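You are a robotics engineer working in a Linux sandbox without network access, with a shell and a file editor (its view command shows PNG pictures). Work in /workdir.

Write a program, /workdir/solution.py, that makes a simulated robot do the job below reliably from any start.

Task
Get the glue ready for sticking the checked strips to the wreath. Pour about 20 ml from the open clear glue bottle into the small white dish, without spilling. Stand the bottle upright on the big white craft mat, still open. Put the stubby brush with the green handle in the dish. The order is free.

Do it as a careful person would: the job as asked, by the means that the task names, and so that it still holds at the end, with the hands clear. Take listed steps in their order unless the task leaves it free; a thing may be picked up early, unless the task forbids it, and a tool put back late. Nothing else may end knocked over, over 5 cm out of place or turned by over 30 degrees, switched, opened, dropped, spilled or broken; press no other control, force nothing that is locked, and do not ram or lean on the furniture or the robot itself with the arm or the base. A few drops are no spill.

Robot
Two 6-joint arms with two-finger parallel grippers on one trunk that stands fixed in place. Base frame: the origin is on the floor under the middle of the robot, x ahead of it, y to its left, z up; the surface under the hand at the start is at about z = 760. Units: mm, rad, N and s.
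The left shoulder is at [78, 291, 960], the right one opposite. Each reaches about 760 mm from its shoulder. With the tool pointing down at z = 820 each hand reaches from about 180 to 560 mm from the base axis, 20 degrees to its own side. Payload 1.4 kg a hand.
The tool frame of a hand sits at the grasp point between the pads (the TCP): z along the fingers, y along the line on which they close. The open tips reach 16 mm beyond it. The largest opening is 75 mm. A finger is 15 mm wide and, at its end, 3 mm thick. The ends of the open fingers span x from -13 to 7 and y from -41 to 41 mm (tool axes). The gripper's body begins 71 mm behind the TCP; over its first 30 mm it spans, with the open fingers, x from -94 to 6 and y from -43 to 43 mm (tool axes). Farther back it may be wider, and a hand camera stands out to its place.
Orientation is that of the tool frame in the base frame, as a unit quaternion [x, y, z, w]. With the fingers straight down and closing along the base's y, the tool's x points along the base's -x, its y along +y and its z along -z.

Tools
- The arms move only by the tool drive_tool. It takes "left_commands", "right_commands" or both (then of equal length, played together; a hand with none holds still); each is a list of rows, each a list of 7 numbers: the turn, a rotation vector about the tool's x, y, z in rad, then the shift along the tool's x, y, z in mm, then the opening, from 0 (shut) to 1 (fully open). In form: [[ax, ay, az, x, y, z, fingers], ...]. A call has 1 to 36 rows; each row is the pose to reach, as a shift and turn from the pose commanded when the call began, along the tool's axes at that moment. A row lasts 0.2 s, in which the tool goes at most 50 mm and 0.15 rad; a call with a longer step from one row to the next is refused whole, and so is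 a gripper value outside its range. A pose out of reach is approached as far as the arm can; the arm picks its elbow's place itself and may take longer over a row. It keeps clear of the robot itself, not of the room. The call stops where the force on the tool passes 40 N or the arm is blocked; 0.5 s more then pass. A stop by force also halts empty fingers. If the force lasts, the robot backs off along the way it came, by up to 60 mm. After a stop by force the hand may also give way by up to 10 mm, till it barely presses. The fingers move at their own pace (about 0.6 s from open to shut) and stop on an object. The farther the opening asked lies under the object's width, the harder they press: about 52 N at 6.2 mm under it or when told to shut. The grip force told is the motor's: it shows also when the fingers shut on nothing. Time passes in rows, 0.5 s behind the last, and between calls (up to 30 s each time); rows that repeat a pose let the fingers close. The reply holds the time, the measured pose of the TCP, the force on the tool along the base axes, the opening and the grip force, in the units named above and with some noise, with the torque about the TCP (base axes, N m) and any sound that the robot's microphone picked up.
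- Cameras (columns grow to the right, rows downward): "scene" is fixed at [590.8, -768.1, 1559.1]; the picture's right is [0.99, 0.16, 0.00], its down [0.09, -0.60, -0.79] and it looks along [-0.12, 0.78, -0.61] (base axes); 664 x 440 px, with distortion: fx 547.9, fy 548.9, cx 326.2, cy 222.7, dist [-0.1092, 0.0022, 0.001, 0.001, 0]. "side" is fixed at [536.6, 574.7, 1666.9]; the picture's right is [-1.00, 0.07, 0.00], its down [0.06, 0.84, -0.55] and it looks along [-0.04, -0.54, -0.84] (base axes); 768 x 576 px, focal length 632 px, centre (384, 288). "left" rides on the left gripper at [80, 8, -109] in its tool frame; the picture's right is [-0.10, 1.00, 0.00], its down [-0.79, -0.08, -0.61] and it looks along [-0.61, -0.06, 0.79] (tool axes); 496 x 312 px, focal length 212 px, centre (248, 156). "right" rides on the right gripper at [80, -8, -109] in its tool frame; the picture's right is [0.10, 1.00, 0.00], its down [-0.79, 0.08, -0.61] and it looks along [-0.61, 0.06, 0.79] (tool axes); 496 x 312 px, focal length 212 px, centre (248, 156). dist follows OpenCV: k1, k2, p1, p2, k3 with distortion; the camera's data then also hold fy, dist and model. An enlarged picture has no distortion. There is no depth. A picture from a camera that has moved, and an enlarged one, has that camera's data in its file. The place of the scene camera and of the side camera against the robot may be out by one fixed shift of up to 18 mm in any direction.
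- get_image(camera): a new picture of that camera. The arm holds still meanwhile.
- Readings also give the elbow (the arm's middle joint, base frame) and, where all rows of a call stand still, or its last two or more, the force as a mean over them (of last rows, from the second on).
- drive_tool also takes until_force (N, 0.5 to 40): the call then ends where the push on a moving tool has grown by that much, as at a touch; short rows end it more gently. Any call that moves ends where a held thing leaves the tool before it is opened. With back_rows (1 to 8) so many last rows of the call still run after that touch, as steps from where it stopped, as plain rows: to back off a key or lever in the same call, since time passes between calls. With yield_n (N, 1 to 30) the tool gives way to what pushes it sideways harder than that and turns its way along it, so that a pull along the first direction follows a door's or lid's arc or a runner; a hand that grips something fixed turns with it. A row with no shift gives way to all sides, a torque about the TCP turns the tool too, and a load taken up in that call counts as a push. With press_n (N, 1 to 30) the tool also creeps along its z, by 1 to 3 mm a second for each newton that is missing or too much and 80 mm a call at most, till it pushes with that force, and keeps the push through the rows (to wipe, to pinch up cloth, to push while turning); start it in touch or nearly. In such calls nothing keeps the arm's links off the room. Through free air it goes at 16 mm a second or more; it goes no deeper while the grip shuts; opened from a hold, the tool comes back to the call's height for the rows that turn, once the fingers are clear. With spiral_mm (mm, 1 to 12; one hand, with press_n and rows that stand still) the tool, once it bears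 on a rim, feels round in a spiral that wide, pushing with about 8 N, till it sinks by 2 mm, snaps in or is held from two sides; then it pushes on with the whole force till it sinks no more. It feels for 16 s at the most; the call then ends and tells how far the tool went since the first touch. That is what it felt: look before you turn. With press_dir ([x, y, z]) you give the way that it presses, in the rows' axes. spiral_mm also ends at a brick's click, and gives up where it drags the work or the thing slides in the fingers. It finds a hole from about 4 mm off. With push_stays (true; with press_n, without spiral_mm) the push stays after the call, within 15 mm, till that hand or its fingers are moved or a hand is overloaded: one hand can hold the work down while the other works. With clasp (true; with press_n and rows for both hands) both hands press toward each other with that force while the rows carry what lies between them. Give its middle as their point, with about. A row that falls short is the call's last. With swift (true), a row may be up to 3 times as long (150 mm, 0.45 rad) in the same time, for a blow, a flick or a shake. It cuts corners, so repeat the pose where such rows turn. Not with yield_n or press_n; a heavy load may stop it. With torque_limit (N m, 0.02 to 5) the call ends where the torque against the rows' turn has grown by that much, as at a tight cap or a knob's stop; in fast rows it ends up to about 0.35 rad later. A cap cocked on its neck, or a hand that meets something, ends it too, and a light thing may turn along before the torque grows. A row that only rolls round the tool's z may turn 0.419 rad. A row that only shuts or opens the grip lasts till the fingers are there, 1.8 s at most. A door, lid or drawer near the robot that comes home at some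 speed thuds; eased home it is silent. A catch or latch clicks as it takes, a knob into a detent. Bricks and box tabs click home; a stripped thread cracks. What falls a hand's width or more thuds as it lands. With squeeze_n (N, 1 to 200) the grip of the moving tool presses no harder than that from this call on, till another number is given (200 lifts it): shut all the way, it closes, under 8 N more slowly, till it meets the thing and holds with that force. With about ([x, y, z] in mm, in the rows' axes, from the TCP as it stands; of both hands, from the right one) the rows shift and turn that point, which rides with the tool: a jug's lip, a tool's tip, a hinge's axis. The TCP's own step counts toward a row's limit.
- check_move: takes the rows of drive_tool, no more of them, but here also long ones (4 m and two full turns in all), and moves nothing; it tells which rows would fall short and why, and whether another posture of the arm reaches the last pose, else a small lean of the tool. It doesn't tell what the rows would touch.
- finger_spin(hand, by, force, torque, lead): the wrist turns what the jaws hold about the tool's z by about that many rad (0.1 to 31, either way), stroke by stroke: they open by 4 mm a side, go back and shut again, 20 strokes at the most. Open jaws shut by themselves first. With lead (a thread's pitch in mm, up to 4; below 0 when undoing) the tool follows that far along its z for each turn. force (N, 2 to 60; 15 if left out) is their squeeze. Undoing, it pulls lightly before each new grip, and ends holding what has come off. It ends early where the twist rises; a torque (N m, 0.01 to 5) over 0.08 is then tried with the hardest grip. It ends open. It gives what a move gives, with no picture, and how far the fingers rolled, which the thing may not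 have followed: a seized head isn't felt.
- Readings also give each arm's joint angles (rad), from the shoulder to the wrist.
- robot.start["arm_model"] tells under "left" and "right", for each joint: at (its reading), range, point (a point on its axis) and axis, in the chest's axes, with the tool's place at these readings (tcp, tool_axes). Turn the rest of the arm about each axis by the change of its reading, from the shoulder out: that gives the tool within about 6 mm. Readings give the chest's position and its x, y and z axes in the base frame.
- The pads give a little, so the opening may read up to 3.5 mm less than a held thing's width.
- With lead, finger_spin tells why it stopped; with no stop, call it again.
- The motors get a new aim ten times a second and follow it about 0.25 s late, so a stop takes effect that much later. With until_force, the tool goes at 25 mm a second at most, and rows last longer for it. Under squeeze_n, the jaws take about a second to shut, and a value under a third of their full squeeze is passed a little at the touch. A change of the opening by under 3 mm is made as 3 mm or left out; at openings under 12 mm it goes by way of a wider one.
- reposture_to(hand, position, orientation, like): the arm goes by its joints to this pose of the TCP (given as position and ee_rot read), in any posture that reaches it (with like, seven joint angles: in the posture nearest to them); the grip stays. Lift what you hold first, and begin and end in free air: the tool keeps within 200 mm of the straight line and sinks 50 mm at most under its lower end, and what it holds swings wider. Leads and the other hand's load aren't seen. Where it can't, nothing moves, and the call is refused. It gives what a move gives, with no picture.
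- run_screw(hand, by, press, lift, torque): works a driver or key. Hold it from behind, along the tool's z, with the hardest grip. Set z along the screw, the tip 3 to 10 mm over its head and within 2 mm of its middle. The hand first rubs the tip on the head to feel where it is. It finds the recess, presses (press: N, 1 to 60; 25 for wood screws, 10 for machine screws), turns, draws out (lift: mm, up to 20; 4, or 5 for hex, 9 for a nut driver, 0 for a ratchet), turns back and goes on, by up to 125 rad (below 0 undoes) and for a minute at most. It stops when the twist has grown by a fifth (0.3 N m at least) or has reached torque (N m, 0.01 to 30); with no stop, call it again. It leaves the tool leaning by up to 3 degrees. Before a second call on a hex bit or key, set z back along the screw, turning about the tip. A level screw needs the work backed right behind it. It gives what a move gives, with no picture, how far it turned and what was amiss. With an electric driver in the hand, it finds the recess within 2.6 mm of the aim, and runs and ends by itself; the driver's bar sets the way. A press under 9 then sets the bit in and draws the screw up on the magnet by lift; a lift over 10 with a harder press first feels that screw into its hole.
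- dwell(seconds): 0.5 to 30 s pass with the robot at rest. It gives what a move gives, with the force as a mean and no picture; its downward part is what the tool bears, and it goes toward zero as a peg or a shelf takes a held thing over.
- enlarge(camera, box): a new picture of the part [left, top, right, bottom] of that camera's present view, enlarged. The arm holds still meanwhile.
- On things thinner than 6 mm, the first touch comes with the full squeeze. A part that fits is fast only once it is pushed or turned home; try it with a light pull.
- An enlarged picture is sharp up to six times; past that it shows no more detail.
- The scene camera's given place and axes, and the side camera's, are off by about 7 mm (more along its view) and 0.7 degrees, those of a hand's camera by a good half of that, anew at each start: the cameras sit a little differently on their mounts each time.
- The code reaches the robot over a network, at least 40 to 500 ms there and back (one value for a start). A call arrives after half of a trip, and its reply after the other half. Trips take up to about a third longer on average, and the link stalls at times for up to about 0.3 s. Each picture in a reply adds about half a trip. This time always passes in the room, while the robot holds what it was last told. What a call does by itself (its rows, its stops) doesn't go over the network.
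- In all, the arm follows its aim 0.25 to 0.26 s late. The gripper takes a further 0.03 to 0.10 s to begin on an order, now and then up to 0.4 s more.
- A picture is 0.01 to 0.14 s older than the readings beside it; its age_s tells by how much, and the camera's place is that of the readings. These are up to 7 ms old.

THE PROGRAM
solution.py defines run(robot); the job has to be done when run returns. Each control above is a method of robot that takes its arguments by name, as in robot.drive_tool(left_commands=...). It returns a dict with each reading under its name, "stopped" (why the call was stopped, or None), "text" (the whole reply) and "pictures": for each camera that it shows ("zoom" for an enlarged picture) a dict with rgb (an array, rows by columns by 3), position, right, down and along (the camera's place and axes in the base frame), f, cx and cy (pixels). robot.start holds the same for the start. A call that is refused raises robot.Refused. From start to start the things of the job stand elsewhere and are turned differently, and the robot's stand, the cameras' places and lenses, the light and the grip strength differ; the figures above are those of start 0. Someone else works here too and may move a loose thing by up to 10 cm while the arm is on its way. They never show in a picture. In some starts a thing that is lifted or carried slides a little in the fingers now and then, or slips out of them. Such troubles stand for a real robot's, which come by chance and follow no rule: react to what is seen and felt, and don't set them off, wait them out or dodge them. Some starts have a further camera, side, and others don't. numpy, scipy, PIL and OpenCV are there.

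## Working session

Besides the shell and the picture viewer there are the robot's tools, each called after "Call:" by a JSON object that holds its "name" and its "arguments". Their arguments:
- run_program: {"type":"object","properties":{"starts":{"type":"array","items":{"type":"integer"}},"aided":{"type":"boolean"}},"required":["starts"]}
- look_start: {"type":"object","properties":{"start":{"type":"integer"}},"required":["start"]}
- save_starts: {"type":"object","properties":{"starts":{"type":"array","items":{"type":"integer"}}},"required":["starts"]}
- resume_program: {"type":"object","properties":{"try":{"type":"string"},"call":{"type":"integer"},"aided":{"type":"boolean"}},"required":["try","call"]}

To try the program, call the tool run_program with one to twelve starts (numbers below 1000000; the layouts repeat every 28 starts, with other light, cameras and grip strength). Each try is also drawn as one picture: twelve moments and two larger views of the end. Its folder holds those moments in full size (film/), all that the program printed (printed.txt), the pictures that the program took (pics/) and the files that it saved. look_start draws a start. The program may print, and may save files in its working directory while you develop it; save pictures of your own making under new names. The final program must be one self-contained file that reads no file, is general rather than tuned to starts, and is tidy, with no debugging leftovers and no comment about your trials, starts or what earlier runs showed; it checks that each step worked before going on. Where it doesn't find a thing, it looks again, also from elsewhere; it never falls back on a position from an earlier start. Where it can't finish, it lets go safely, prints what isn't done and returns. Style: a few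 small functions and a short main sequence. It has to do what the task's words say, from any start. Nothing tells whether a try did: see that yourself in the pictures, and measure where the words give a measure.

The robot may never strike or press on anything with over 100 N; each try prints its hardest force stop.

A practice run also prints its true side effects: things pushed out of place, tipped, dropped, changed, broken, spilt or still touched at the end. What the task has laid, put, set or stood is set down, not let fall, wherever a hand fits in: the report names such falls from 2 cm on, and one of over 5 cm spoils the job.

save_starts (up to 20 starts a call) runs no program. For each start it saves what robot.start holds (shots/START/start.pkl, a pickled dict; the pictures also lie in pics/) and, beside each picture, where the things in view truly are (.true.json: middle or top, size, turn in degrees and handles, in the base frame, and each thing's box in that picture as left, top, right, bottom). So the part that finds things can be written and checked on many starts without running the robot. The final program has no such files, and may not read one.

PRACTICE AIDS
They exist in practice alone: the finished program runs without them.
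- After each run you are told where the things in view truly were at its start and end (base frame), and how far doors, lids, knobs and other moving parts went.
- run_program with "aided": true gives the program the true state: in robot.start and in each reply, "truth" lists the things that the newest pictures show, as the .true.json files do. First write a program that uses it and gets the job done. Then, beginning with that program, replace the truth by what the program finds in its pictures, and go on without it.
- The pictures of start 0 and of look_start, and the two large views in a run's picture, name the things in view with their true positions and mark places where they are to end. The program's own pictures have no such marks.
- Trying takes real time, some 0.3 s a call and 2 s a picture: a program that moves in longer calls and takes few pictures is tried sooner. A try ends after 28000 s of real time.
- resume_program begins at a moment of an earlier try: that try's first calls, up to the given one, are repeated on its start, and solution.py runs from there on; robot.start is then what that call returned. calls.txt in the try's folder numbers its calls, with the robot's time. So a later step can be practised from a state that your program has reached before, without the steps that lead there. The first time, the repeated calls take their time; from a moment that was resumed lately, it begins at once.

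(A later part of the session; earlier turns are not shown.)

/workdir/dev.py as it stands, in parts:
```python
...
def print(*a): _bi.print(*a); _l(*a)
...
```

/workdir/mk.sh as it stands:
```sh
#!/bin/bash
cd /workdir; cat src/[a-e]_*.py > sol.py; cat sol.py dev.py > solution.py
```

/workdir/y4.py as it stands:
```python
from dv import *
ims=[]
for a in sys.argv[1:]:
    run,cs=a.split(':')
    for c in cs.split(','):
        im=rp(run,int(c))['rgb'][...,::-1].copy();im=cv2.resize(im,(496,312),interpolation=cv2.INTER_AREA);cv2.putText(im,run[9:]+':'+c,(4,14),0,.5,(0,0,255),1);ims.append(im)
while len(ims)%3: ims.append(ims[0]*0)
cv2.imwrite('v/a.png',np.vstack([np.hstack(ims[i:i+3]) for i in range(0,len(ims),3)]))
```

```bash
cd /workdir && cat src/d_steps.py src/e_main.py; ls; cat lg.sh lq.sh pl.sh
```

```text
# ---------------------------------------------------------------- the bottle

HEADINGS = np.arange(0, 360, 7.5)
POURING_HOLDS = [(at(66 * Z) @ turn(Y, 90 + pitch) @ turn(Z, 180), abs(pitch - 48) / 6) for pitch in (42, 46, 50, 54, 58)]
MOVING_HOLDS = [(at(height * Z) @ turn(Y, 90 + pitch), 2)
                for pitch, height in ((20, 78), (26, 76), (33, 72), (42, 68), (72, 70), (90, 70), (108, 70))]
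POURS = mesh(HEADINGS, [-40, -20, 0, 20, 40], [0, 10])
POUR_COSTS = np.abs(POURS[:, 1]) / 12 + POURS[:, 2] / 2
ENTRY_TILT, REST_TILT, FIRST_TILT, STEEPEST = 40, 66, 76, 112
ML_PER_DEGREE = 4.3


def standing_ways(hold):
    """For each heading the tool hovering, before, on and lifting a standing bottle."""
    before = hold @ at(-65 * Z)
    camera_below = hold[2, 0] < -.5
    hovering = at(70 * Z) @ hold @ at(-130 * Z) @ turn(Y, 14) if camera_below else at(75 * Z) @ before
    return turn(Z, HEADINGS)[:, None] @ np.array([hovering, before, hold, at(60 * Z) @ hold])


def pouring(pours, tilts):
    """The bottle in the dish's frame, mouth over the dish, for each pour (heading, skew, shortfall) and tilt."""
    heading, skew, shortfall = pours.T[..., None]
    tilts = np.asarray(tilts, float)
    sin, cos = np.sin(np.radians(tilts)), np.cos(np.radians(tilts))
    height = np.maximum(68 + 37 * np.maximum(cos, 0), np.interp(tilts, [40, 60], [68, 34]) + BOTTLE_RADIUS * sin + BOTTLE_HEIGHT * cos)
    mouth = (np.interp(tilts, [40, 66, 76], [0, 8, 4]) - shortfall)[..., None] * X + height[:, None] * Z
    return turn(Z, heading) @ at(mouth) @ turn(Y, tilts) @ turn(Z, -skew) @ at(-BOTTLE_HEIGHT * Z)


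def pouring_ways(hold):
    return pouring(POURS, [ENTRY_TILT, 60, 80, 98]) @ hold


def free_spots(bench, on_mat):
    """Bare places on the chart to stand the bottle, on the mat or else near the dish, and the mm to spare at each."""
    spots = (GROUND[::7, ::7] if on_mat else GROUND[::14, ::14]).reshape(-1, 3)
    room = np.minimum(look_up(bench.obstacles['clutter'][0], spots) + 8, look_up(bench.obstacles['caps'][0], spots))
    inside = (MAT_SIZE / 2 - np.abs(carry(inv(bench.things['mat']), spots)[:, :2])).min(1)
    from_dish = norm(spots - origin(bench.things['dish']), axis=1)
    room = np.min([room, from_dish - 45, inside if on_mat else np.minimum(np.abs(inside), 350 - from_dish)], 0)
    return at(spots[room > 42]), (room[room > 42] - 38) * .7


def standing_ease(bench, arm, hold, spots):
    """The ease for each spot and heading."""
    return bench.ease(arm, at(bench.offset) @ spots[:, None, None] @ standing_ways(hold), hand_balls(WIDE_OPEN)).min(2)


def best_spots(bench, arm, hold, spots, room):
    return liking(np.minimum(standing_ease(bench, arm, hold, spots).max(1), room))


def plan_bottle(bench, pour):
    """Chooses arm and hold; with them a spot to move the bottle to first, if the job can't be done from where it is."""
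    bottle, mat = bench.things['bottle'][None], free_spots(bench, True)
    options = [(arm, hold, cost) for arm in bench.arms for hold, cost in POURING_HOLDS + MOVING_HOLDS]
    costs = np.array([cost for _, _, cost in options])
    taking = np.array([best_spots(bench, arm, hold, bottle, 99)[0] for arm, hold, _ in options])
    finishing = np.full(len(options), -99.)
    for k, (arm, hold, _) in enumerate(options):
        camera_above = hold[2, 0] > .5
        if camera_above or not pour:
            finishing[k] = best_spots(bench, arm, hold, *mat).max(initial=-99)
        if camera_above and pour:
            ease = bench.ease(arm, bench.place('dish') @ pouring_ways(hold), loaded_hand('bottle', hold)).min(1)
            finishing[k] = min(finishing[k], (liking(ease) - POUR_COSTS).max() + 5)
    direct = np.minimum(taking, finishing) - costs
    if direct.max() < 8:
        spots, room = free_spots(bench, False)
        standing = np.array([best_spots(bench, arm, hold, spots, room) for arm, hold, _ in options])
        onward = (np.minimum(standing, finishing[:, None]) - costs[:, None]).max(0)
        moving = np.minimum(np.minimum(standing, onward), taking[:, None]) + (standing + onward) / 10 - 3
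        if moving.max(initial=-99) > direct.max() + 4:
            k, spot = np.unravel_index(moving.argmax(), moving.shape)
            return *options[k][:2], spots[[spot]]
    return *options[direct.argmax()][:2], None


def check_hold(arm, picture, reach=9):
    """Corrects the hold if the picture shows that the bottle sits otherwise in the fingers, and tells whether it did."""
    expected = arm.pose @ inv(arm.hold)
    frame, score = locate(picture, bottle_outline, expected, (12, 8, reach), 7)
    slid = score > .6 and norm((origin(inv(expected) @ frame @ at(BOTTLE_HEIGHT * Z)) - BOTTLE_HEIGHT * Z) * [1, 1, .6]) > 3
    if slid:
        arm.hold = inv(frame) @ arm.pose
    return slid


def take_bottle(bench, arm, hold):
    ways = standing_ways(hold)
    _, before, grasp, _ = ways[bench.hover(arm, 'bottle', ways, hand_balls(WIDE_OPEN))]
    for height in 40, 0:
        arm.glide(at(height * Z) @ bench.place('bottle') @ before)
        bench.sight(arm, 'bottle', 24)
    arm.glide(bench.place('bottle') @ before)
    arm.settle(bench.place('bottle') @ grasp, 4)
    arm.grip('bottle', hold)
    check_hold(arm, arm.look(), 22)
    arm.glide(at(65 * Z) @ arm.here(), 8)


def set_bottle_down(bench, arm, spots, room):
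    """Stands the bottle on the easiest of the spots, and sees it upright there before leaving."""
    ease, room = liking(standing_ease(bench, arm, arm.hold, spots)), liking(room)[:, None]
    if ease.max(initial=-99) < -12:
        raise Trouble('no place for the bottle is within reach')
    spot, heading = np.unravel_index((np.minimum(ease, room) + (ease + room) / 4).argmax(), ease.shape)
    bench.things['bottle'] = spots[spot]
    bench.travel(arm, bench.place('bottle') @ standing_ways(arm.hold)[heading, 3])
    check_hold(arm, arm.look())
    hovering, before, grasp, _ = bench.place('bottle') @ standing_ways(arm.hold)[heading]
    arm.glide(at(30 * Z) @ grasp, 8)
    arm.touch_down(70)
    arm.open()
    landing = at(origin(arm.pose) - origin(grasp))
    bench.offset = bench.offset + origin(landing)
    arm.glide(landing @ before, 8)
    arm.glide(landing @ hovering)
    bench.sight(arm, 'bottle', 24)


def fetch_bottle(bench, pour):
    """Finds the bottle, moves it within reach if need be, and takes it; gives the arm that holds it."""
    for _ in range(3):
        bench.survey('bottle', 'dish', 'mat')
        arm, hold, spot = plan_bottle(bench, pour)
        take_bottle(bench, arm, hold)
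        if spot is None:
            return arm
        set_bottle_down(bench, arm, spot, np.zeros(1))
    raise Trouble('the bottle could not be brought within reach')


def tip_bottle(bench, arm, pour, tilts):
    return (bench.place('dish') @ pouring(pour[None], tilts) @ arm.hold)[0]


def measure_glue(bench, picture, dish):
    """The ml in the dish: by how much of its floor is white at first, and then by the level."""
    whiteness, volume = gauge(picture, dish)
    if not np.isfinite(whiteness + volume):
        raise Trouble("the dish's floor is out of sight")
    if bench.dry_floor is None:
        bench.dry_floor = whiteness
    wet = np.clip((whiteness - bench.dry_floor - .04) / .35, 0, 1)
    return max(volume, 4 * wet) if wet > .3 or bench.poured > 4 else 4 * wet


def further_tilt(gain, lacking):
    """Degrees to add for the next dip. A dip gives about a 36th of the square of the ml that lie above the lip."""
    wanted = min(lacking, 1 + lacking / 2.5, 5)
    return (gain + min(6 * (np.sqrt(wanted) - np.sqrt(gain)), .75 * lacking)) / ML_PER_DEGREE


def pour_glue(bench):
    """Tips the bottle over the dish in short dips, and measures the glue in the dish after each."""
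    arm = fetch_bottle(bench, True)
    pour = POURS[bench.hover(arm, 'dish', pouring_ways(arm.hold), arm.body(), POUR_COSTS)]
    arm.glide(tip_bottle(bench, arm, pour, [ENTRY_TILT])[0])
    arm.follow(tip_bottle(bench, arm, pour, np.linspace(ENTRY_TILT, REST_TILT, 99)), 18)
    picture, dish = bench.sight(arm, 'dish', 24)
    check_hold(arm, picture)
    tilt, bench.poured = FIRST_TILT, measure_glue(bench, picture, dish)
    for _ in range(40):
        if bench.poured > PORTION - 1.3 or tilt > STEEPEST:
            break
        dip = np.r_[np.linspace(REST_TILT, tilt, 9)[1:], [tilt] * 15, np.linspace(tilt, REST_TILT - 4, 9)[1:], REST_TILT]
        if not arm.play(tip_bottle(bench, arm, pour, dip)):
            raise Trouble('the pour was held up')
        picture, dish = bench.sight(arm, 'dish', 24)
        gain = max(measure_glue(bench, picture, dish) - bench.poured, 0)
        bench.poured += gain
        tilt += further_tilt(gain, max(PORTION - bench.poured, 0)) - 3 * check_hold(arm, picture)
    arm.follow(tip_bottle(bench, arm, pour, np.linspace(REST_TILT, ENTRY_TILT, 99)), 18)
    if bench.poured < PORTION - 3:
        raise Trouble(f'only {bench.poured:.0f} ml came out')


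def bottle_is_on_mat(bench):
    bench.survey('bottle', 'dish', 'mat')
    foot = origin(inv(bench.things['mat']) @ bench.things['bottle'])
    return (MAT_SIZE / 2 - np.abs(foot[:2])).min() > BOTTLE_RADIUS + 4


def stand_bottle(bench):
    """Stands the bottle on the mat, and checks from outside that all of its foot is on it."""
    arm = next((arm for arm in bench.arms if arm.held == 'bottle'), None)
    if arm or not bottle_is_on_mat(bench):
        set_bottle_down(bench, arm or fetch_bottle(bench, False), *free_spots(bench, True))
        if not bottle_is_on_mat(bench):
            raise Trouble('the bottle is not on the mat')


# ---------------------------------------------------------------- the brush

BRUSH_OPENING = 50.
PINCHES = mesh([-20, 0, 20], [-14, -7, 0, 7, 14], [55, 70, 85, 100, 115], [0, 180])
BRUSH_HOLDS = (at([-4.5, 0, 8]) @ turn(Z, PINCHES[:, 0]) @ turn(X, PINCHES[:, 1]) @ turn(Y, 90 + PINCHES[:, 2])
               @ turn(Z, PINCHES[:, 3]) @ at([2, 0, -10]))
BRUSH_COSTS = np.abs(PINCHES[:, :3] - [0, 0, 85]) @ [.3, .6, .08]
BRUSH_WAYS = lifted(BRUSH_HOLDS, 135, 45, 0)
DRAWS = mesh([-10, 4, 18, 32, 46], HEADINGS[::3], [10, 25, 38, 50], [0, 90, 270])
PRESSING = at(np.outer(DRAWS[:, 0], X) + 14 * Z) @ turn(Z, DRAWS[:, 1]) @ at(5 * X)
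DRAWN = PRESSING @ at(-80 * X)
DRAW_WAYS = (np.stack([PRESSING @ at([-40, 0, 125]), PRESSING @ at([-10, 0, 45]), PRESSING, DRAWN], 1)
             @ (turn(Y, 180 - DRAWS[:, 2]) @ turn(Z, DRAWS[:, 3]) @ at(-16 * Z))[:, None])
DRAW_COSTS = np.abs(DRAWS - [4, 0, 0, 0]) @ [.15, 0, .1, 0]
BRUSH_IN_DISH = turn(Z, HEADINGS) @ at([17, 0, 6]) @ turn(Y, 34) @ at(-52 * X)


def aligned(hold):
    """The hold once the shutting fingers have turned the brush square to them."""
    return turn(Z, np.degrees(np.arctan(hold[0, 1] / hold[1, 1]))) @ hold


def survey_brush(bench):
    bench.survey('brush', 'dish', 'bottle')
    for name, radius, top in ('bottle', BOTTLE_RADIUS + 10, BOTTLE_HEIGHT), ('dish', DISH_RADIUS, DISH_HEIGHT):
        bench.obstacles[name] = norm(GROUND - origin(bench.things[name]), axis=-1) - radius, top


def brush_room(bench):
    return from_crossbar(origin(bench.place('brush') @ at(17 * X)) + 60 * Z)


def draw_brush_out(bench):
    """Presses on the brush with shut fingertips and draws it away from the crossbar."""
    ends, body = origin(bench.things['brush'] @ DRAWN), hand_balls(0)
    room = [look_up(bench.obstacles[name][0], ends) for name in ('dish', 'bottle', 'caps')]
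    costs = DRAW_COSTS - (np.minimum(np.min(room, 0), 65) + np.minimum(from_crossbar(ends + bench.offset + 60 * Z), 110)) / 2
    arm = max(bench.arms, key=lambda arm: (bench.rate(arm, 'brush', DRAW_WAYS, body)[1] - costs).max())
    arm.opening = 0
    way = DRAW_WAYS[bench.hover(arm, 'brush', DRAW_WAYS, body, costs)]
    arm.glide(bench.place('brush') @ way[1])
    bench.sight(arm, 'brush', 24)
    _, _, pressing, drawn = bench.place('brush') @ way
    arm.settle(at(25 * Z) @ pressing, 3)
    arm.touch_down(60)
    stroke = between(arm.here(), at(origin(drawn) - origin(pressing)) @ arm.here())
    arm.play(paced(stroke, 5), press_n=4, press_dir=(-Z @ arm.aim[:3, :3]).tolist())
    arm.glide(at(40 * Z) @ arm.here())


def plan_brush(bench, arm):
    """How good this arm's best hold on the brush is, and what each hold costs by the time it is in the dish."""
    laying = [bench.ease(arm, bench.place('dish') @ lifted(BRUSH_IN_DISH @ aligned(hold), 70, 0), hand_balls(40)).min(1).max()
              for hold in BRUSH_HOLDS]
    costs = BRUSH_COSTS + np.maximum(8 - np.array(laying), 0)
    return (bench.rate(arm, 'brush', BRUSH_WAYS, hand_balls(BRUSH_OPENING))[1] - costs).max(), arm, costs


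def take_brush(bench):
    """Finds the brush, feels for the table on both sides of its handle, and lifts it; gives the arm that holds it."""
    survey_brush(bench)
    for _ in range(3):
        if brush_room(bench) < 65:
            draw_brush_out(bench)
            survey_brush(bench)
    _, arm, costs = max((plan_brush(bench, arm) for arm in bench.arms), key=lambda plan: plan[0])
    arm.opening = BRUSH_OPENING
    hold = BRUSH_HOLDS[bench.hover(arm, 'brush', BRUSH_WAYS, arm.body(), costs)]
    if brush_room(bench) < 42:
        raise Trouble('the brush lies too near the crossbar')
    arm.glide(at(45 * Z) @ bench.place('brush') @ hold)
    bench.sight(arm, 'brush', 24)
    arm.settle(at(28 * Z) @ bench.place('brush') @ hold, 2.5)
    arm.touch_down(65)
    height = (origin(arm.pose) - origin(bench.place('brush') @ hold))[2]
    bench.offset[2] += height + 2 - BRUSH_OPENING / 2 * abs(hold[2, 1])
    arm.glide(at(3 * Z) @ arm.here())
    bench.sight(arm, 'brush', 16)
    arm.settle(at((origin(arm.pose) - origin(bench.place('brush') @ hold)) * Z) @ bench.place('brush') @ hold, 4)
    arm.grip('brush', aligned(hold))
    arm.glide(at(65 * Z) @ arm.here(), 8)
    return arm


def lay_brush(bench, arm):
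    """Lays the brush in the dish, bristles in the glue and handle on the rim."""
    ways = lifted(BRUSH_IN_DISH @ arm.hold, 70, 0)
    _, lying = ways[bench.hover(arm, 'dish', ways, hand_balls(40))]
    arm.glide(bench.viewpoint(arm, 'dish', at(40 * Z) @ bench.place('dish') @ lying))
    bench.sight(arm, 'dish', 24)
    bench.lookout = arm, at(100 * Z) @ bench.place('dish') @ lying
    arm.settle(at(36 * Z) @ bench.place('dish') @ lying, 4)
    arm.glide(at(14 * Z) @ bench.place('dish') @ lying, 6)
    arm.settle(at(3 * Z) @ bench.place('dish') @ lying, 3, 4)
    arm.open(BRUSH_OPENING)
    arm.glide(at(45 * Z) @ arm.here(), 6)
    arm.rise(160)


def brush_is_in_dish(bench):
    """Whether the handle shows within the dish's rim, seen from above."""
    arm, above = bench.lookout
    bench.travel(arm, bench.viewpoint(arm, 'dish', above))
    picture, dish = arm.look(), bench.place('dish')
    frame, score = locate(picture, dish_outline, dish, (40, 40, 8), 4)
    rim = origin((frame if score > .7 else dish) @ at(DISH_HEIGHT * Z))
    teal = GROUND[brush_colours(picture, rim[2] - TABLE)[0]]
    return (norm((teal - rim)[:, :2], axis=1) < DISH_RADIUS - 4).sum() * CELL ** 2 > 120


def put_brush(bench):
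    if not (bench.lookout and brush_is_in_dish(bench)):
        bench.lookout = None
        lay_brush(bench, take_brush(bench))
        if not brush_is_in_dish(bench):
            raise Trouble('the brush is not in the dish')


# ---------------------------------------------------------------- the job

def put_back(bench, arm):
    """Brings a tipped bottle back up, and sets what the arm holds down where it was taken from."""
    if arm.held == 'bottle':
        axis = (arm.pose @ inv(arm.hold))[:3, 2]
        upright = turn(np.cross(axis, Z), max(np.degrees(np.arccos(min(axis[2], 1))) - ENTRY_TILT, 0))
        arm.play(paced(between(arm.here(), at(origin(arm.pose) + 40 * Z) @ upright @ at(-origin(arm.pose)) @ arm.here()), 20))
    arm.rise(130)
    bench.travel(arm, at(65 * Z) @ arm.taken_at @ arm.hold)
    arm.glide(at(28 * Z) @ arm.taken_at @ arm.hold, 8)
    arm.touch_down(60)


def clear_hands(bench):
    """Leaves both hands empty, open and parked."""
    for arm in bench.arms:
        if arm.held:
            put_back(bench, arm)
        if not arm.opening:
            arm.open(BRUSH_OPENING if arm.width < GRIP_WIDTHS['bottle'][0] else WIDE_OPEN)
        bench.park(arm)
        arm.opening = WIDE_OPEN


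def attempt(bench, step):
    """Tries a step till it works, eight times at most, clearing the hands after each mishap."""
    for _ in range(8):
        try:
            step(bench)
            return True
        except (Trouble, bench.robot.Refused) as trouble:
            print(f'{step.__name__}: {trouble}')
            if step is not clear_hands:
                attempt(bench, clear_hands)
    return False


def run(robot):
    bench = Bench(robot)
    for step in pour_glue, stand_bottle, put_brush, clear_hands:
        if not attempt(bench, step):
            print('Not done:', step.__name__.replace('_', ' '))
    print(f'The dish holds about {bench.poured:.1f} ml of glue.')
arm.py
dbg.py
dev.py
dv.py
e1.py
e2.py
ed.py
exp1.py
exp2.py
exp3.py
exp4.py
feat0.py
geo.py
grip_view.py
kin0.py
lg.sh
lib1.py
lq.sh
mk.sh
ov.py
pics
pl.sh
pnp.py
prof.py
res.py
runs
see.py
sheet.py
shots
sol.py
sol_v3.py
solution.py
src
src_v1
src_v2
src_v3
start0
survey.py
survey2.py
t1.py
t2.py
t3.py
t4.py
t5.py
t6.py
t7.py
t8.py
t9.py
tk.py
truth.py
u1.py
u2.py
u3.py
u4.py
u5.py
v
w1.py
w10.py
w11.py
w12.py
w2.py
w3.py
w4.py
w5.py
w6.py
w7.py
w8.py
w9.py
x1.py
x2.py
x3.py
x4.py
y1.py
y2.py
y3.py
y4.py
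y5.py
y6.py
y7.py
y8.py
y9.py
#!/bin/bash
# lg.sh RUN_START [from-pattern] [n]
f=$(ls -d runs/$1*)/log.txt
awk -v p="${2:-.}" '$0~p{f=1} f' $f | sed -E 's/ lean\[0\. 0\.\]//; s/ yaw-?0 / /; s/stopped in row ([0-9]+) \((left|right) hand\): the force on the tool changed.* err/STOP\1 err/; s/ +/ /g; s/\[ /[/g; s/ \]/]/g; s/get_image //' | cut -c1-170 | head -${3:-200}
#!/bin/bash
./lg.sh "$1" "$2" 2000 | grep -v "locate \(dish\|bottle\) .* 760.\]\( yaw0\)\?$" | grep -v "^[0-9]* \(scene\|side\|left\|right\)$" | grep -v find_mat | sed -E 's/ press=\[[^]]*\]//; s/(left|right) LIMIT: row [0-9]+ \(row [0-9]+: /LIM(/; s/ mm and [0-9.]+ rad//' | head -${3:-60}
#!/bin/bash
# pl.sh RUN : compact pour log
for d in runs/$1*; do echo "== $d"; grep -E "^> (tip|measure|check_hold True)|^[a-z_]+: " $d/log.txt | sed -E 's/> tip \[[^]]*\] /T/; s/ x[0-9]+//; s/> measure_glue /=/; s/ ml$//; s/> check_hold True grip at /H/; s/ pitch /p/; s/\.[0-9]*( |\]|$)/\1/g' | tr '\n' ' ' | sed 's/ =/=/g' | cut -c1-${2:-700}; echo; done
```

```bash
cd /workdir && ls runs | tail -20; ./lq.sh 018_start22 "bottle_is_on_mat" 75
```

```text
014_start10
014_start14
014_start18
014_start21
014_start24
014_start26
014_start27
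014_start9
015_start10
015_start21
015_start24
015_start26
016_start26
017_start26
018_start14
018_start18
018_start19
018_start22
018_start27
018_start4
> bottle_is_on_mat True inside 94
> find_brush 0.95 [573.4 -216.4 760.] yaw86
> find_brush 0.95 [576.8 -210.7 760.] yaw86
94 t285 r 24r [566 -206 936] F [-6 -1 0] w 49.8 err [-4 7 17] 2.3d
> find_brush 0.92 [584.7 -206.8 766.] yaw83
> offset [7.9 3.9 6.] view 1.00
> hover brush right 65 [0 -7 85 180] ease [15.6 44.4 16.7]
96 t289 r 8r [590 -204 837] F [-7 0 2] w 49.8 err [7 6 8] 2.6d
> find_brush 0.91 [586.5 -207.7 766.] yaw80
> offset [9.6 3. 6.] view 1.00
98 t291 r 3r [582 -208 804] F [-2 -1 0] w 49.8 err [-2 3 -8] 2.6d
99 t292 r 1r [580 -210 804] F [-3 -1 -2] w 49.8 err [-5 1 -8] 2.5d
100 t293 r 1r [589 -211 820] F [-6 1 -1] w 49.8 err [4 0 8] 2.6d
101 t294 r 1r [586 -212 812] F [4 1 1] w 49.8 err [1 -1 0] 2.5d
102 t297 r 17r [586 -211 796] F [1 0 -1] w 49.8 until=6 STOP7 err [0 1 48] 2.6d
103 t298 r 13r [587 -211 795] F [-2 1 -1] w 49.8 until=9 STOP4 err [1 1 47] 2.7d
104 t299 r 1r [587 -211 795] F [1 0 0] w 49.8 err [0 0 -3] 2.7d
> find_brush 0.80 [586.4 -209.8 775.5] yaw80
> offset [9.6 0.9 15.5] view 1.00
106 t302 r 1r [583 -212 791] F [8 1 -1] w 49.8 err [-2 1 -3] 2.4d
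107 t304 r 1r [582 -213 792] F [-3 1 0] w 0.0 squee=25 err [-1 -1 0] 2.6d
put_brush: the fingers missed the brush
108 t306 r 1r [582 -213 792] F [-1 0 -2] w 50.1 err [0 0 0] 2.5d
109 t309 r 13r [580 -220 942] F [-6 0 -3] w 50.1 err [-2 -7 2] 2.4d
110 t315 r 24r [-10 -522 957] F [1 -2 1] w 50.1 err [2 -11 -20] 2.5d
111 scene brush[588 -188 767]/99/0
> find_brush 0.94 [583.3 -214.6 760.] yaw99
> find_brush 0.95 [587.1 -209.6 760.] yaw99
113 t334 r 24r [594 -202 947] F [-12 -1 -2] w 50.1 err [-1 11 28] 3.1d
> find_brush 0.94 [595.4 -199.6 766.] yaw94
> offset [8.4 9.9 6.] view 1.00
> hover brush right 55 [0 -14 85 180] ease [26.2 50.8 12.2]
115 t338 r 8r [598 -199 835] F [2 -1 3] w 50.1 err [5 4 6] 3.5d
> find_brush 0.90 [596.3 -205.6 766.] yaw93
> offset [9.2 3.9 6.] view 1.00
117 t340 r 3r [594 -203 811] F [-4 0 3] w 50.1 err [0 6 -1] 3.2d
118 t341 r 1r [595 -210 811] F [-1 0 1] w 50.1 err [1 -1 -1] 3.1d
119 t344 r 17r [595 -209 784] F [-1 -1 1] w 50.1 until=6 STOP11 err [0 1 39] 3.3d
120 t346 r 12r [598 -209 785] F [-1 0 1] w 50.1 until=9 STOP6 err [3 0 46] 3.8d
121 t347 r 1r [598 -209 785] F [1 1 -1] w 50.1 err [0 0 -3] 3.8d
122 right brush[589 -188 767]/99/0
> find_brush 0.95 [601.1 -211.3 762.8] yaw96
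> offset [14.1 -1.7 2.8] view 1.00
123 t349 r 2r [602 -214 790] F [2 1 -1] w 50.1 err [3 0 6] 4.1d
124 t351 r 3r [599 -216 786] F [-9 -1 0] w 50.1 err [0 -1 1] 0.6d
125 t354 r 1r [603 -216 788] F [2 0 0] w 0.0 squee=25 err [4 0 2] 1.0d
put_brush: the fingers missed the brush
126 t356 r 1r [601 -216 787] F [-2 -1 1] w 50.4 err [-2 0 -1] 0.8d
127 t359 r 13r [597 -218 931] F [0 0 -1] w 50.4 err [-4 -1 -9] 1.2d
128 t365 r 24r [-7 -516 984] F [-1 -5 2] w 50.4 err [4 -5 7] 0.8d
129 scene brush[625 -179 767]/86/0
> find_brush 0.96 [617.5 -206.8 760.] yaw86
> find_brush 0.95 [619.6 -201.5 760.] yaw84
131 t381 r 15r [316 -599 978] F [-4 4 -3] w 50.4 err [-8 6 -3] 0.9d
132 t385 r 15r [620 -228 916] F [-14 0 -3] w 50.4 err [6 1 0] 0.7d
> find_brush 0.92 [608.2 -189.5 766.] yaw83
> offset [-11.4 12. 6.] view 1.00
> hover brush right 10 [-20 -7 55 0] ease [46.4 49.7 12.9]
134 t388 r 7r [604 -202 825] F [10 0 -1] w 50.4 err [0 -2 -1] 0.9d
> find_brush 0.83 [608.5 -204.6 766.] yaw81
> offset [-11.1 -3.1 6.] view 1.00
136 t391 r 3r [602 -210 811] F [7 1 0] w 50.4 err [-1 5 2] 0.8d
137 t392 r 1r [604 -218 811] F [-2 1 1] w 50.4 err [1 -3 2] 0.5d
138 t393 r 1r [604 -217 810] F [1 -1 2] w 50.4 err [1 -1 2] 0.5d
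139 t395 r 17r [603 -216 786] F [4 0 0] w 50.4 until=6 STOP8 err [-1 1 40] 0.5d
140 t397 r 12r [606 -217 779] F [-2 0 1] w 50.4 until=9 STOP7 err [2 0 39] 0.6d
141 t400 r 12r [610 -216 779] F [-5 0 1] w 50.4 until=9 STOP7 err [5 1 44] 1.5d
142 t401 r 1r [610 -216 779] F [1 0 0] w 50.4 err [0 0 -2] 1.6d
> find_brush 0.65 [613.1 -203.8 762.6] yaw83
> offset [-6.4 -2.2 2.6] view 1.00
144 t403 r 1r [610 -216 779] F [-5 0 0] w 50.4 err [1 -1 0] 1.8d
145 t406 r 1r [608 -215 780] F [-2 0 0] w 0.0 squee=25 err [-1 0 1] 1.4d
put_brush: the fingers missed the brush
146 t408 r 1r [608 -215 780] F [-3 0 0] w 50.1 err [0 0 0] 1.3d
147 t411 r 14r [602 -216 929] F [1 0 -2] w 50.1 err [-6 0 -11] 0.5d
```

```bash
cd /workdir && cat > solution.py <<'EOF'
import numpy as np
from scipy.spatial.transform import Rotation
def run(robot):
    r = robot.start
    def show(tag, r):
        extra = [l for l in r['text'].split('\n') if l and not l.startswith(('left_', 'right_', 'chest', 'right joints', 'left joints'))]
        print(tag, r['right_position'], r['right_ft_force'], r['right_gripper_width'], extra)
    show('start', r)
    R = Rotation.from_quat(r['right_ee_rot']).as_matrix()
    down = (-np.array([0,0,1.]) @ R)
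    for k in range(4):
        r = robot.drive_tool(right_commands=[[0,0,0,0,0,0,50/75]]*8, press_n=3, press_dir=down.tolist()); show('press8', r)
    for k in range(5):
        r = robot.drive_tool(right_commands=[[0,0,0,*(-5*down),50/75]]); show('up5', r)
    r = robot.drive_tool(right_commands=[[0,0,0,*(-s*down),50/75] for s in (10,20,30,40)]); show('up40', r)
    for k in range(3):
        r = robot.drive_tool(right_commands=[[0,0,0,0,0,0,50/75]]*16, press_n=3, press_dir=down.tolist()); show('press16', r)
    r = robot.drive_tool(right_commands=[[0,0,0,0,0,0,0]]*12, press_n=3, press_dir=down.tolist(), squeeze_n=12); show('shut', r)
    for k in range(5):
        r = robot.drive_tool(right_commands=[[0,0,0,*(-5*down),0]]); show('up5', r)
EOF
```

```text
(no output)
```

Call:
{"name": "resume_program", "arguments": {"try": "018_start22", "call": 101, "aided": true}}

```text
start 22: the program ran to its end; ended at 333 s after 19 calls; force stops 0; side effects: stencil brush is still touched; picture: runs/019_start22/film.png
truly, at the start (base frame, mm): tacky glue bottle middle [640.0, -29.0, 818.0], turned 63.0 degrees; glue dish middle [487.0, -63.0, 775.0], turned 6.0 degrees; craft mat middle [764.0, 273.0, 761.0], turned -45.0 degrees; stubby brush middle [582.0, -189.0, 767.0], turned 87.0 degrees; third clamp jaw middle [363.0, 270.0, 765.0], turned to -0.0 degrees (shut 0.0, open 34.0); spring clamp middle [376.0, 268.0, 765.0], turned 67.0 degrees; spring clamp middle [452.0, 176.0, 765.0], turned -30.0 degrees; spring clamp middle [419.0, 235.0, 765.0], turned 21.0 degrees; fourth clamp jaw middle [411.0, 247.0, 765.0], turned to -0.0 degrees (shut 0.0, open 34.0); fifth clamp jaw middle [455.0, 189.0, 765.0], turned to -0.0 degrees (shut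 0.0, open 34.0); spring clamp middle [342.0, 312.0, 765.0], turned 33.0 degrees; second clamp jaw middle [331.0, 321.0, 765.0], turned to -0.0 degrees (shut 0.0, open 34.0); spring clamp middle [305.0, 345.0, 765.0], turned 55.0 degrees; first clamp jaw middle [292.0, 350.0, 765.0], turned to -0.0 degrees (shut 0.0, open 34.0)
truly, at the end (base frame, mm): tacky glue bottle middle [555.0, 315.0, 820.0], turned 15.0 degrees; glue dish middle [487.0, -63.0, 775.0], turned 6.0 degrees; craft mat middle [764.0, 273.0, 761.0], turned -45.0 degrees; stubby brush middle [583.0, -189.0, 767.0], turned 88.0 degrees; glue bottle cap middle [693.0, -268.0, 779.0], turned -45.0 degrees; wire wreath ring middle [247.0, 502.0, 767.0], turned -33.0 degrees; glue stick middle [899.0, -159.0, 774.0], slid to 0.0 (shut 0.0, open 60.0); fabric strip middle [196.0, 744.0, 762.0], its own corners [[41.0, 566.0, 762.0], [394.0, 872.0, 760.0], [371.0, 907.0, 760.0], [12.0, 595.0, 765.0]], 100% lying open; first clamp jaw middle [292.0, 350.0, 765.0], turned to -0.0 degrees (shut 0.0, open 34.0); stringy fabric strip middle [274.0, 715.0, 762.0], its own corners [[107.0, 550.0, 760.0], [482.0, 831.0, 763.0], [460.0, 866.0, 761.0], [77.0, 579.0, 765.0]], 100% lying open; glue gun middle [1003.0, -103.0, 774.0], turned 51.0 degrees; spring clamp middle [305.0, 345.0, 765.0], turned 55.0 degrees; spring clamp middle [452.0, 176.0, 765.0], turned -30.0 degrees; fabric strip middle [174.0, 822.0, 762.0], its own corners [[24.0, 638.0, 762.0], [360.0, 967.0, 760.0], [333.0, 999.0, 760.0], [-5.0, 668.0, 760.0]], 100% lying open; glue gun switch middle [991.0, -178.0, 789.0], slid to -0.0 (shut 0.0, open 6.0); fifth clamp jaw middle [455.0, 189.0, 765.0], turned to -0.0 degrees (shut 0.0, open 34.0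)
truly, parts that move: third clamp jaw turns from 0 (shut) to 34 (open) degrees: -0 at the start, -0 to -0 on the way, -0 at the end; fourth clamp jaw turns from 0 (shut) to 34 (open) degrees: -0 at the start, -0 to -0 on the way, -0 at the end; fifth clamp jaw turns from 0 (shut) to 34 (open) degrees: -0 at the start, -0 to -0 on the way, -0 at the end; second clamp jaw turns from 0 (shut) to 34 (open) degrees: -0 at the start, -0 to -0 on the way, -0 at the end; first clamp jaw turns from 0 (shut) to 34 (open) degrees: -0 at the start, -0 to -0 on the way, -0 at the end; glue stick slides from 0 (shut) to 60 (open) mm: 0 at the start, 0 to 0 on the way, 0 at the end; glue gun switch slides from 0 (shut) to 6 (open) mm: -0 at the start, -0 to -0 on the way, -0 at the end; glue gun trigger turns from 0 (shut) to 17 (open) degrees: -0 at the start, -0 to -0 on the way, -0 at the end
start [585.9, -211.4, 812.4] [4.0, 0.7, 0.3] 49.8 ['time: 294.4']
press8 [588.2, -211.5, 796.0] [-0.5, 0.3, 1.9] 49.8 ['time: 296.8']
press8 [587.5, -211.8, 780.7] [-0.1, 0.5, 3.8] 49.8 ['time: 299.2']
press8 [587.5, -211.8, 780.5] [-1.8, -0.5, 6.9] 49.8 ['time: 301.6']
press8 [587.5, -211.8, 780.5] [-1.7, -0.9, 6.3] 49.8 ['time: 304.0']
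up5 [587.5, -211.0, 780.6] [-1.0, -0.9, 4.2] 49.8 ['time: 305.0']
up5 [587.4, -211.1, 780.7] [0.9, -0.3, 3.6] 49.8 ['time: 306.0']
up5 [587.5, -211.0, 781.0] [1.1, -0.2, 2.5] 49.8 ['time: 307.0']
up5 [587.5, -211.6, 781.2] [2.5, 0.5, 0.5] 49.8 ['time: 308.0']
up5 [586.3, -211.8, 780.9] [-6.7, -1.1, -1.1] 49.8 ['time: 309.0']
up40 [579.9, -211.8, 813.8] [-3.3, -0.3, -1.8] 49.8 ['time: 310.6']
press16 [586.7, -211.6, 783.9] [-0.4, 0.2, 1.6] 49.8 ['time: 314.7']
press16 [586.3, -211.4, 780.4] [-2.2, -0.1, 6.1] 49.8 ['time: 318.6']
press16 [586.2, -211.1, 780.3] [-1.9, -0.4, 5.9] 49.8 ['time: 322.7']
shut [585.9, -210.8, 778.7] [-3.3, -0.7, 5.7] 30.0 ['time: 327.5']
up5 [585.9, -210.6, 778.9] [-2.3, 0.0, 5.6] 30.0 ['time: 328.5']
up5 [586.0, -210.4, 779.1] [-5.3, -0.1, 2.8] 30.0 ['time: 329.4']
up5 [585.9, -211.0, 779.0] [0.2, -0.5, 1.5] 30.0 ['time: 330.5']
up5 [585.9, -210.5, 779.5] [6.4, 0.9, -1.5] 30.0 ['time: 331.5']
up5 [584.8, -210.9, 779.7] [2.6, 0.4, -2.0] 30.0 ['time: 332.4']
```

```bash
cd /workdir && cat y7.py; echo ------; cat y8.py; echo ------; cat y9.py; echo -----; cat dv.py; ls runs/018_start22 runs/018_start22/pics | head -30
```

```text
from dv import *
import sol_v3 as O,re
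def tb(s): 
    T=truth(s);b=T['stubby brush'] if isinstance(T,dict) else [t for t in T if t['name']=='stubby brush'][0];return b
def mid(F): return origin(F@at(17*X))[:2]
def yaw(F): return np.degrees(np.arctan2(F[1,0],F[0,0]))
def wrap(a): return (a+180)%360-180
def second(pic,F):
    u,v=project(pic,origin(F@at(17*X))).astype(int);p=dict(pic);p['rgb']=pic['rgb'].copy();r=int(55*pic['f']/norm(origin(F)-pic['position']))
    p['rgb'][max(v-r,0):v+r,max(u-r,0):u+r]=128
    return find_brush(p)[1]
t=time.time();rows=[]
for s in range(40):
    for c in 'scene','side':
        try: pic=sp(s,c)
        except Exception: continue
        b=tb(s);F,sc=find_brush(pic);G,so=O.find_brush(pic)
        d=norm(mid(F)-b['centre'][:2])
        rows.append((s,c,sc,so,d,wrap(yaw(F)-b['yaw']),np.nan if G is None else norm(mid(F)-mid(G)),second(pic,F) if d<40 else sc))
print(time.time()-t)
ok=[r for r in rows if r[4]<40]
print('true',len(ok),np.percentile([r[2] for r in ok],[0,5,25,50,100]),'yaw err',np.percentile([abs(r[5]) for r in ok],[50,90,100]),'vs old',np.nanpercentile([r[6] for r in ok],[50,90,100]))
print('false',np.sort([r[7] for r in rows])[-8:])
for r in rows:
    if r[2]<.65 or r[4]>40 or abs(r[5])>10: print(r[:2],np.array(r[2:]))
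------
from dv import *
import sol_v3 as O
ims=[]
for a in sys.argv[1:]:
    run,cs=a.split(':')
    for c in cs.split(','):
        pic=rp(run,int(c));t=time.time();F,sc=find_brush(pic,6*(pic['f']<300));t=time.time()-t;G,so=O.find_brush(pic,6*(pic['f']<300))
        im=rgbtop(pic,7+6*(pic['f']<300));u,v=px(origin(F));h=40
        im=cv2.resize(cv2.copyMakeBorder(im,h,h,h,h,0)[v:v+2*h,u:u+2*h],None,fx=3,fy=3,interpolation=cv2.INTER_CUBIC)
        im=np.clip(im*1.4,0,255).astype(np.uint8)
        P=carry(F,np.array([[-19,-14,0],[53,-15,0],[53,15,0],[-19,14,0],[0,0,0]]))
        q=(((P[:,:2]-GROUND[0,0,:2])/2)[:,::-1]-[u,v]+h+.5)*3
        cv2.polylines(im,[q.astype(np.int32)],True,(0,0,255));cv2.putText(im,f'{run[9:]}:{c} {sc:.2f} old {so:.2f} {t:.1f}s',(2,14),0,.45,(0,255,255),1);cv2.putText(im,f'{origin(F@at(17*X))[:2].round()}',(2,232),0,.45,(0,255,255),1);ims.append(im)
while len(ims)%6: ims.append(ims[0]*0)
cv2.imwrite('v/a.png',np.vstack([np.hstack(ims[i:i+6]) for i in range(0,len(ims),6)]))
------
from dv import *
def tb(s): 
    T=truth(s);b=T['stubby brush'] if isinstance(T,dict) else [t for t in T if t['name']=='stubby brush'][0];return b
R=[]
for s in range(int(sys.argv[1]),40,2):
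    for c in 'scene','side':
        pic=sp(s,c);p=np.array(tb(s)['centre'])
        u,v=project(pic,p).astype(int);r=int(60*pic['f']/norm(p-pic['position']));pic['rgb']=pic['rgb'].copy()
        pic['rgb'][max(v-r,0):v+r,max(u-r,0):u+r]=0
        F,sc=find_brush(pic);R.append((sc,s,c,origin(F)[:2].round()))
for r in sorted(R,key=lambda r:-r[0])[:8]: print(f'{r[0]:.2f}',*r[1:])
-----
from sol import *
from geo import cam
from truth import truth,start
from sheet import sheet
import glob,time,sys
np.set_printoptions(precision=2,suppress=True,linewidth=170)
def pics(run):
    d=glob.glob(f'/workdir/runs/{run}*')[0]
    calls=[int(l.split()[0]) for l in open(d+'/calls.txt') if 'get_image' in l or 'enlarge' in l]
    return dict(zip(calls,sorted(f for f in glob.glob(d+'/pics/*.png') if '/000_' not in f)))
def rp(run,i): return cam(pics(run)[i])
def sp(s,c='scene'): return cam(f'/workdir/shots/{s}/pics/000_{c}.png')
def rgbtop(c,h=2): return np.nan_to_num(sample(c['rgb'][...,::-1].astype(np.float32),project(c,GROUND+h*Z))).astype(np.uint8)
def px(p): return tuple(((np.array(p[:2])-GROUND[0,0,:2])/2)[::-1].astype(int).tolist())
def tilt(F): return np.degrees(F[:2,2])
def draw(pic,outline,F,k=2,text=''):
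    im=cv2.resize(pic['rgb'][...,::-1].copy(),None,fx=k,fy=k,interpolation=cv2.INTER_CUBIC)
    e=(inv(F)@[*pic['position'],1])[:3];away=np.array([[norm(e[:2])]])
    r,h,a=np.concatenate([np.broadcast_arrays(*p,away)[:3] for p in outline(away,e[2])],-1)
    for u in project(pic,carry(F,(r[...,None]*bearing(a+np.arctan2(e[1],e[0]))+h[...,None]*Z)[0])): cv2.circle(im,tuple(((u+.5)*k-.5).round().astype(int).tolist()),1,(0,0,255),-1)
    cv2.putText(im,text,(4,im.shape[0]-8),0,.5,(0,255,0),1)
    return im
runs/018_start22:
calls.txt
film
film.png
log.txt
pics
printed.txt
solution.py

runs/018_start22/pics:
000_left.json
000_left.png
000_right.json
000_right.png
000_scene.json
000_scene.png
000_side.json
000_side.png
001_zoom.json
001_zoom.png
002_zoom.json
002_zoom.png
006_scene.json
006_scene.png
007_side.json
007_side.png
011_right.json
011_right.png
014_right.json
014_right.png
```

```bash
cd /workdir && ./mk.sh && python3 y8.py 018_start22:95,97,105,133,135,143 && cp v/a.png v/b.png && python3 y4.py 018_start22:97,105,135,143
```

```text
(no output)
```

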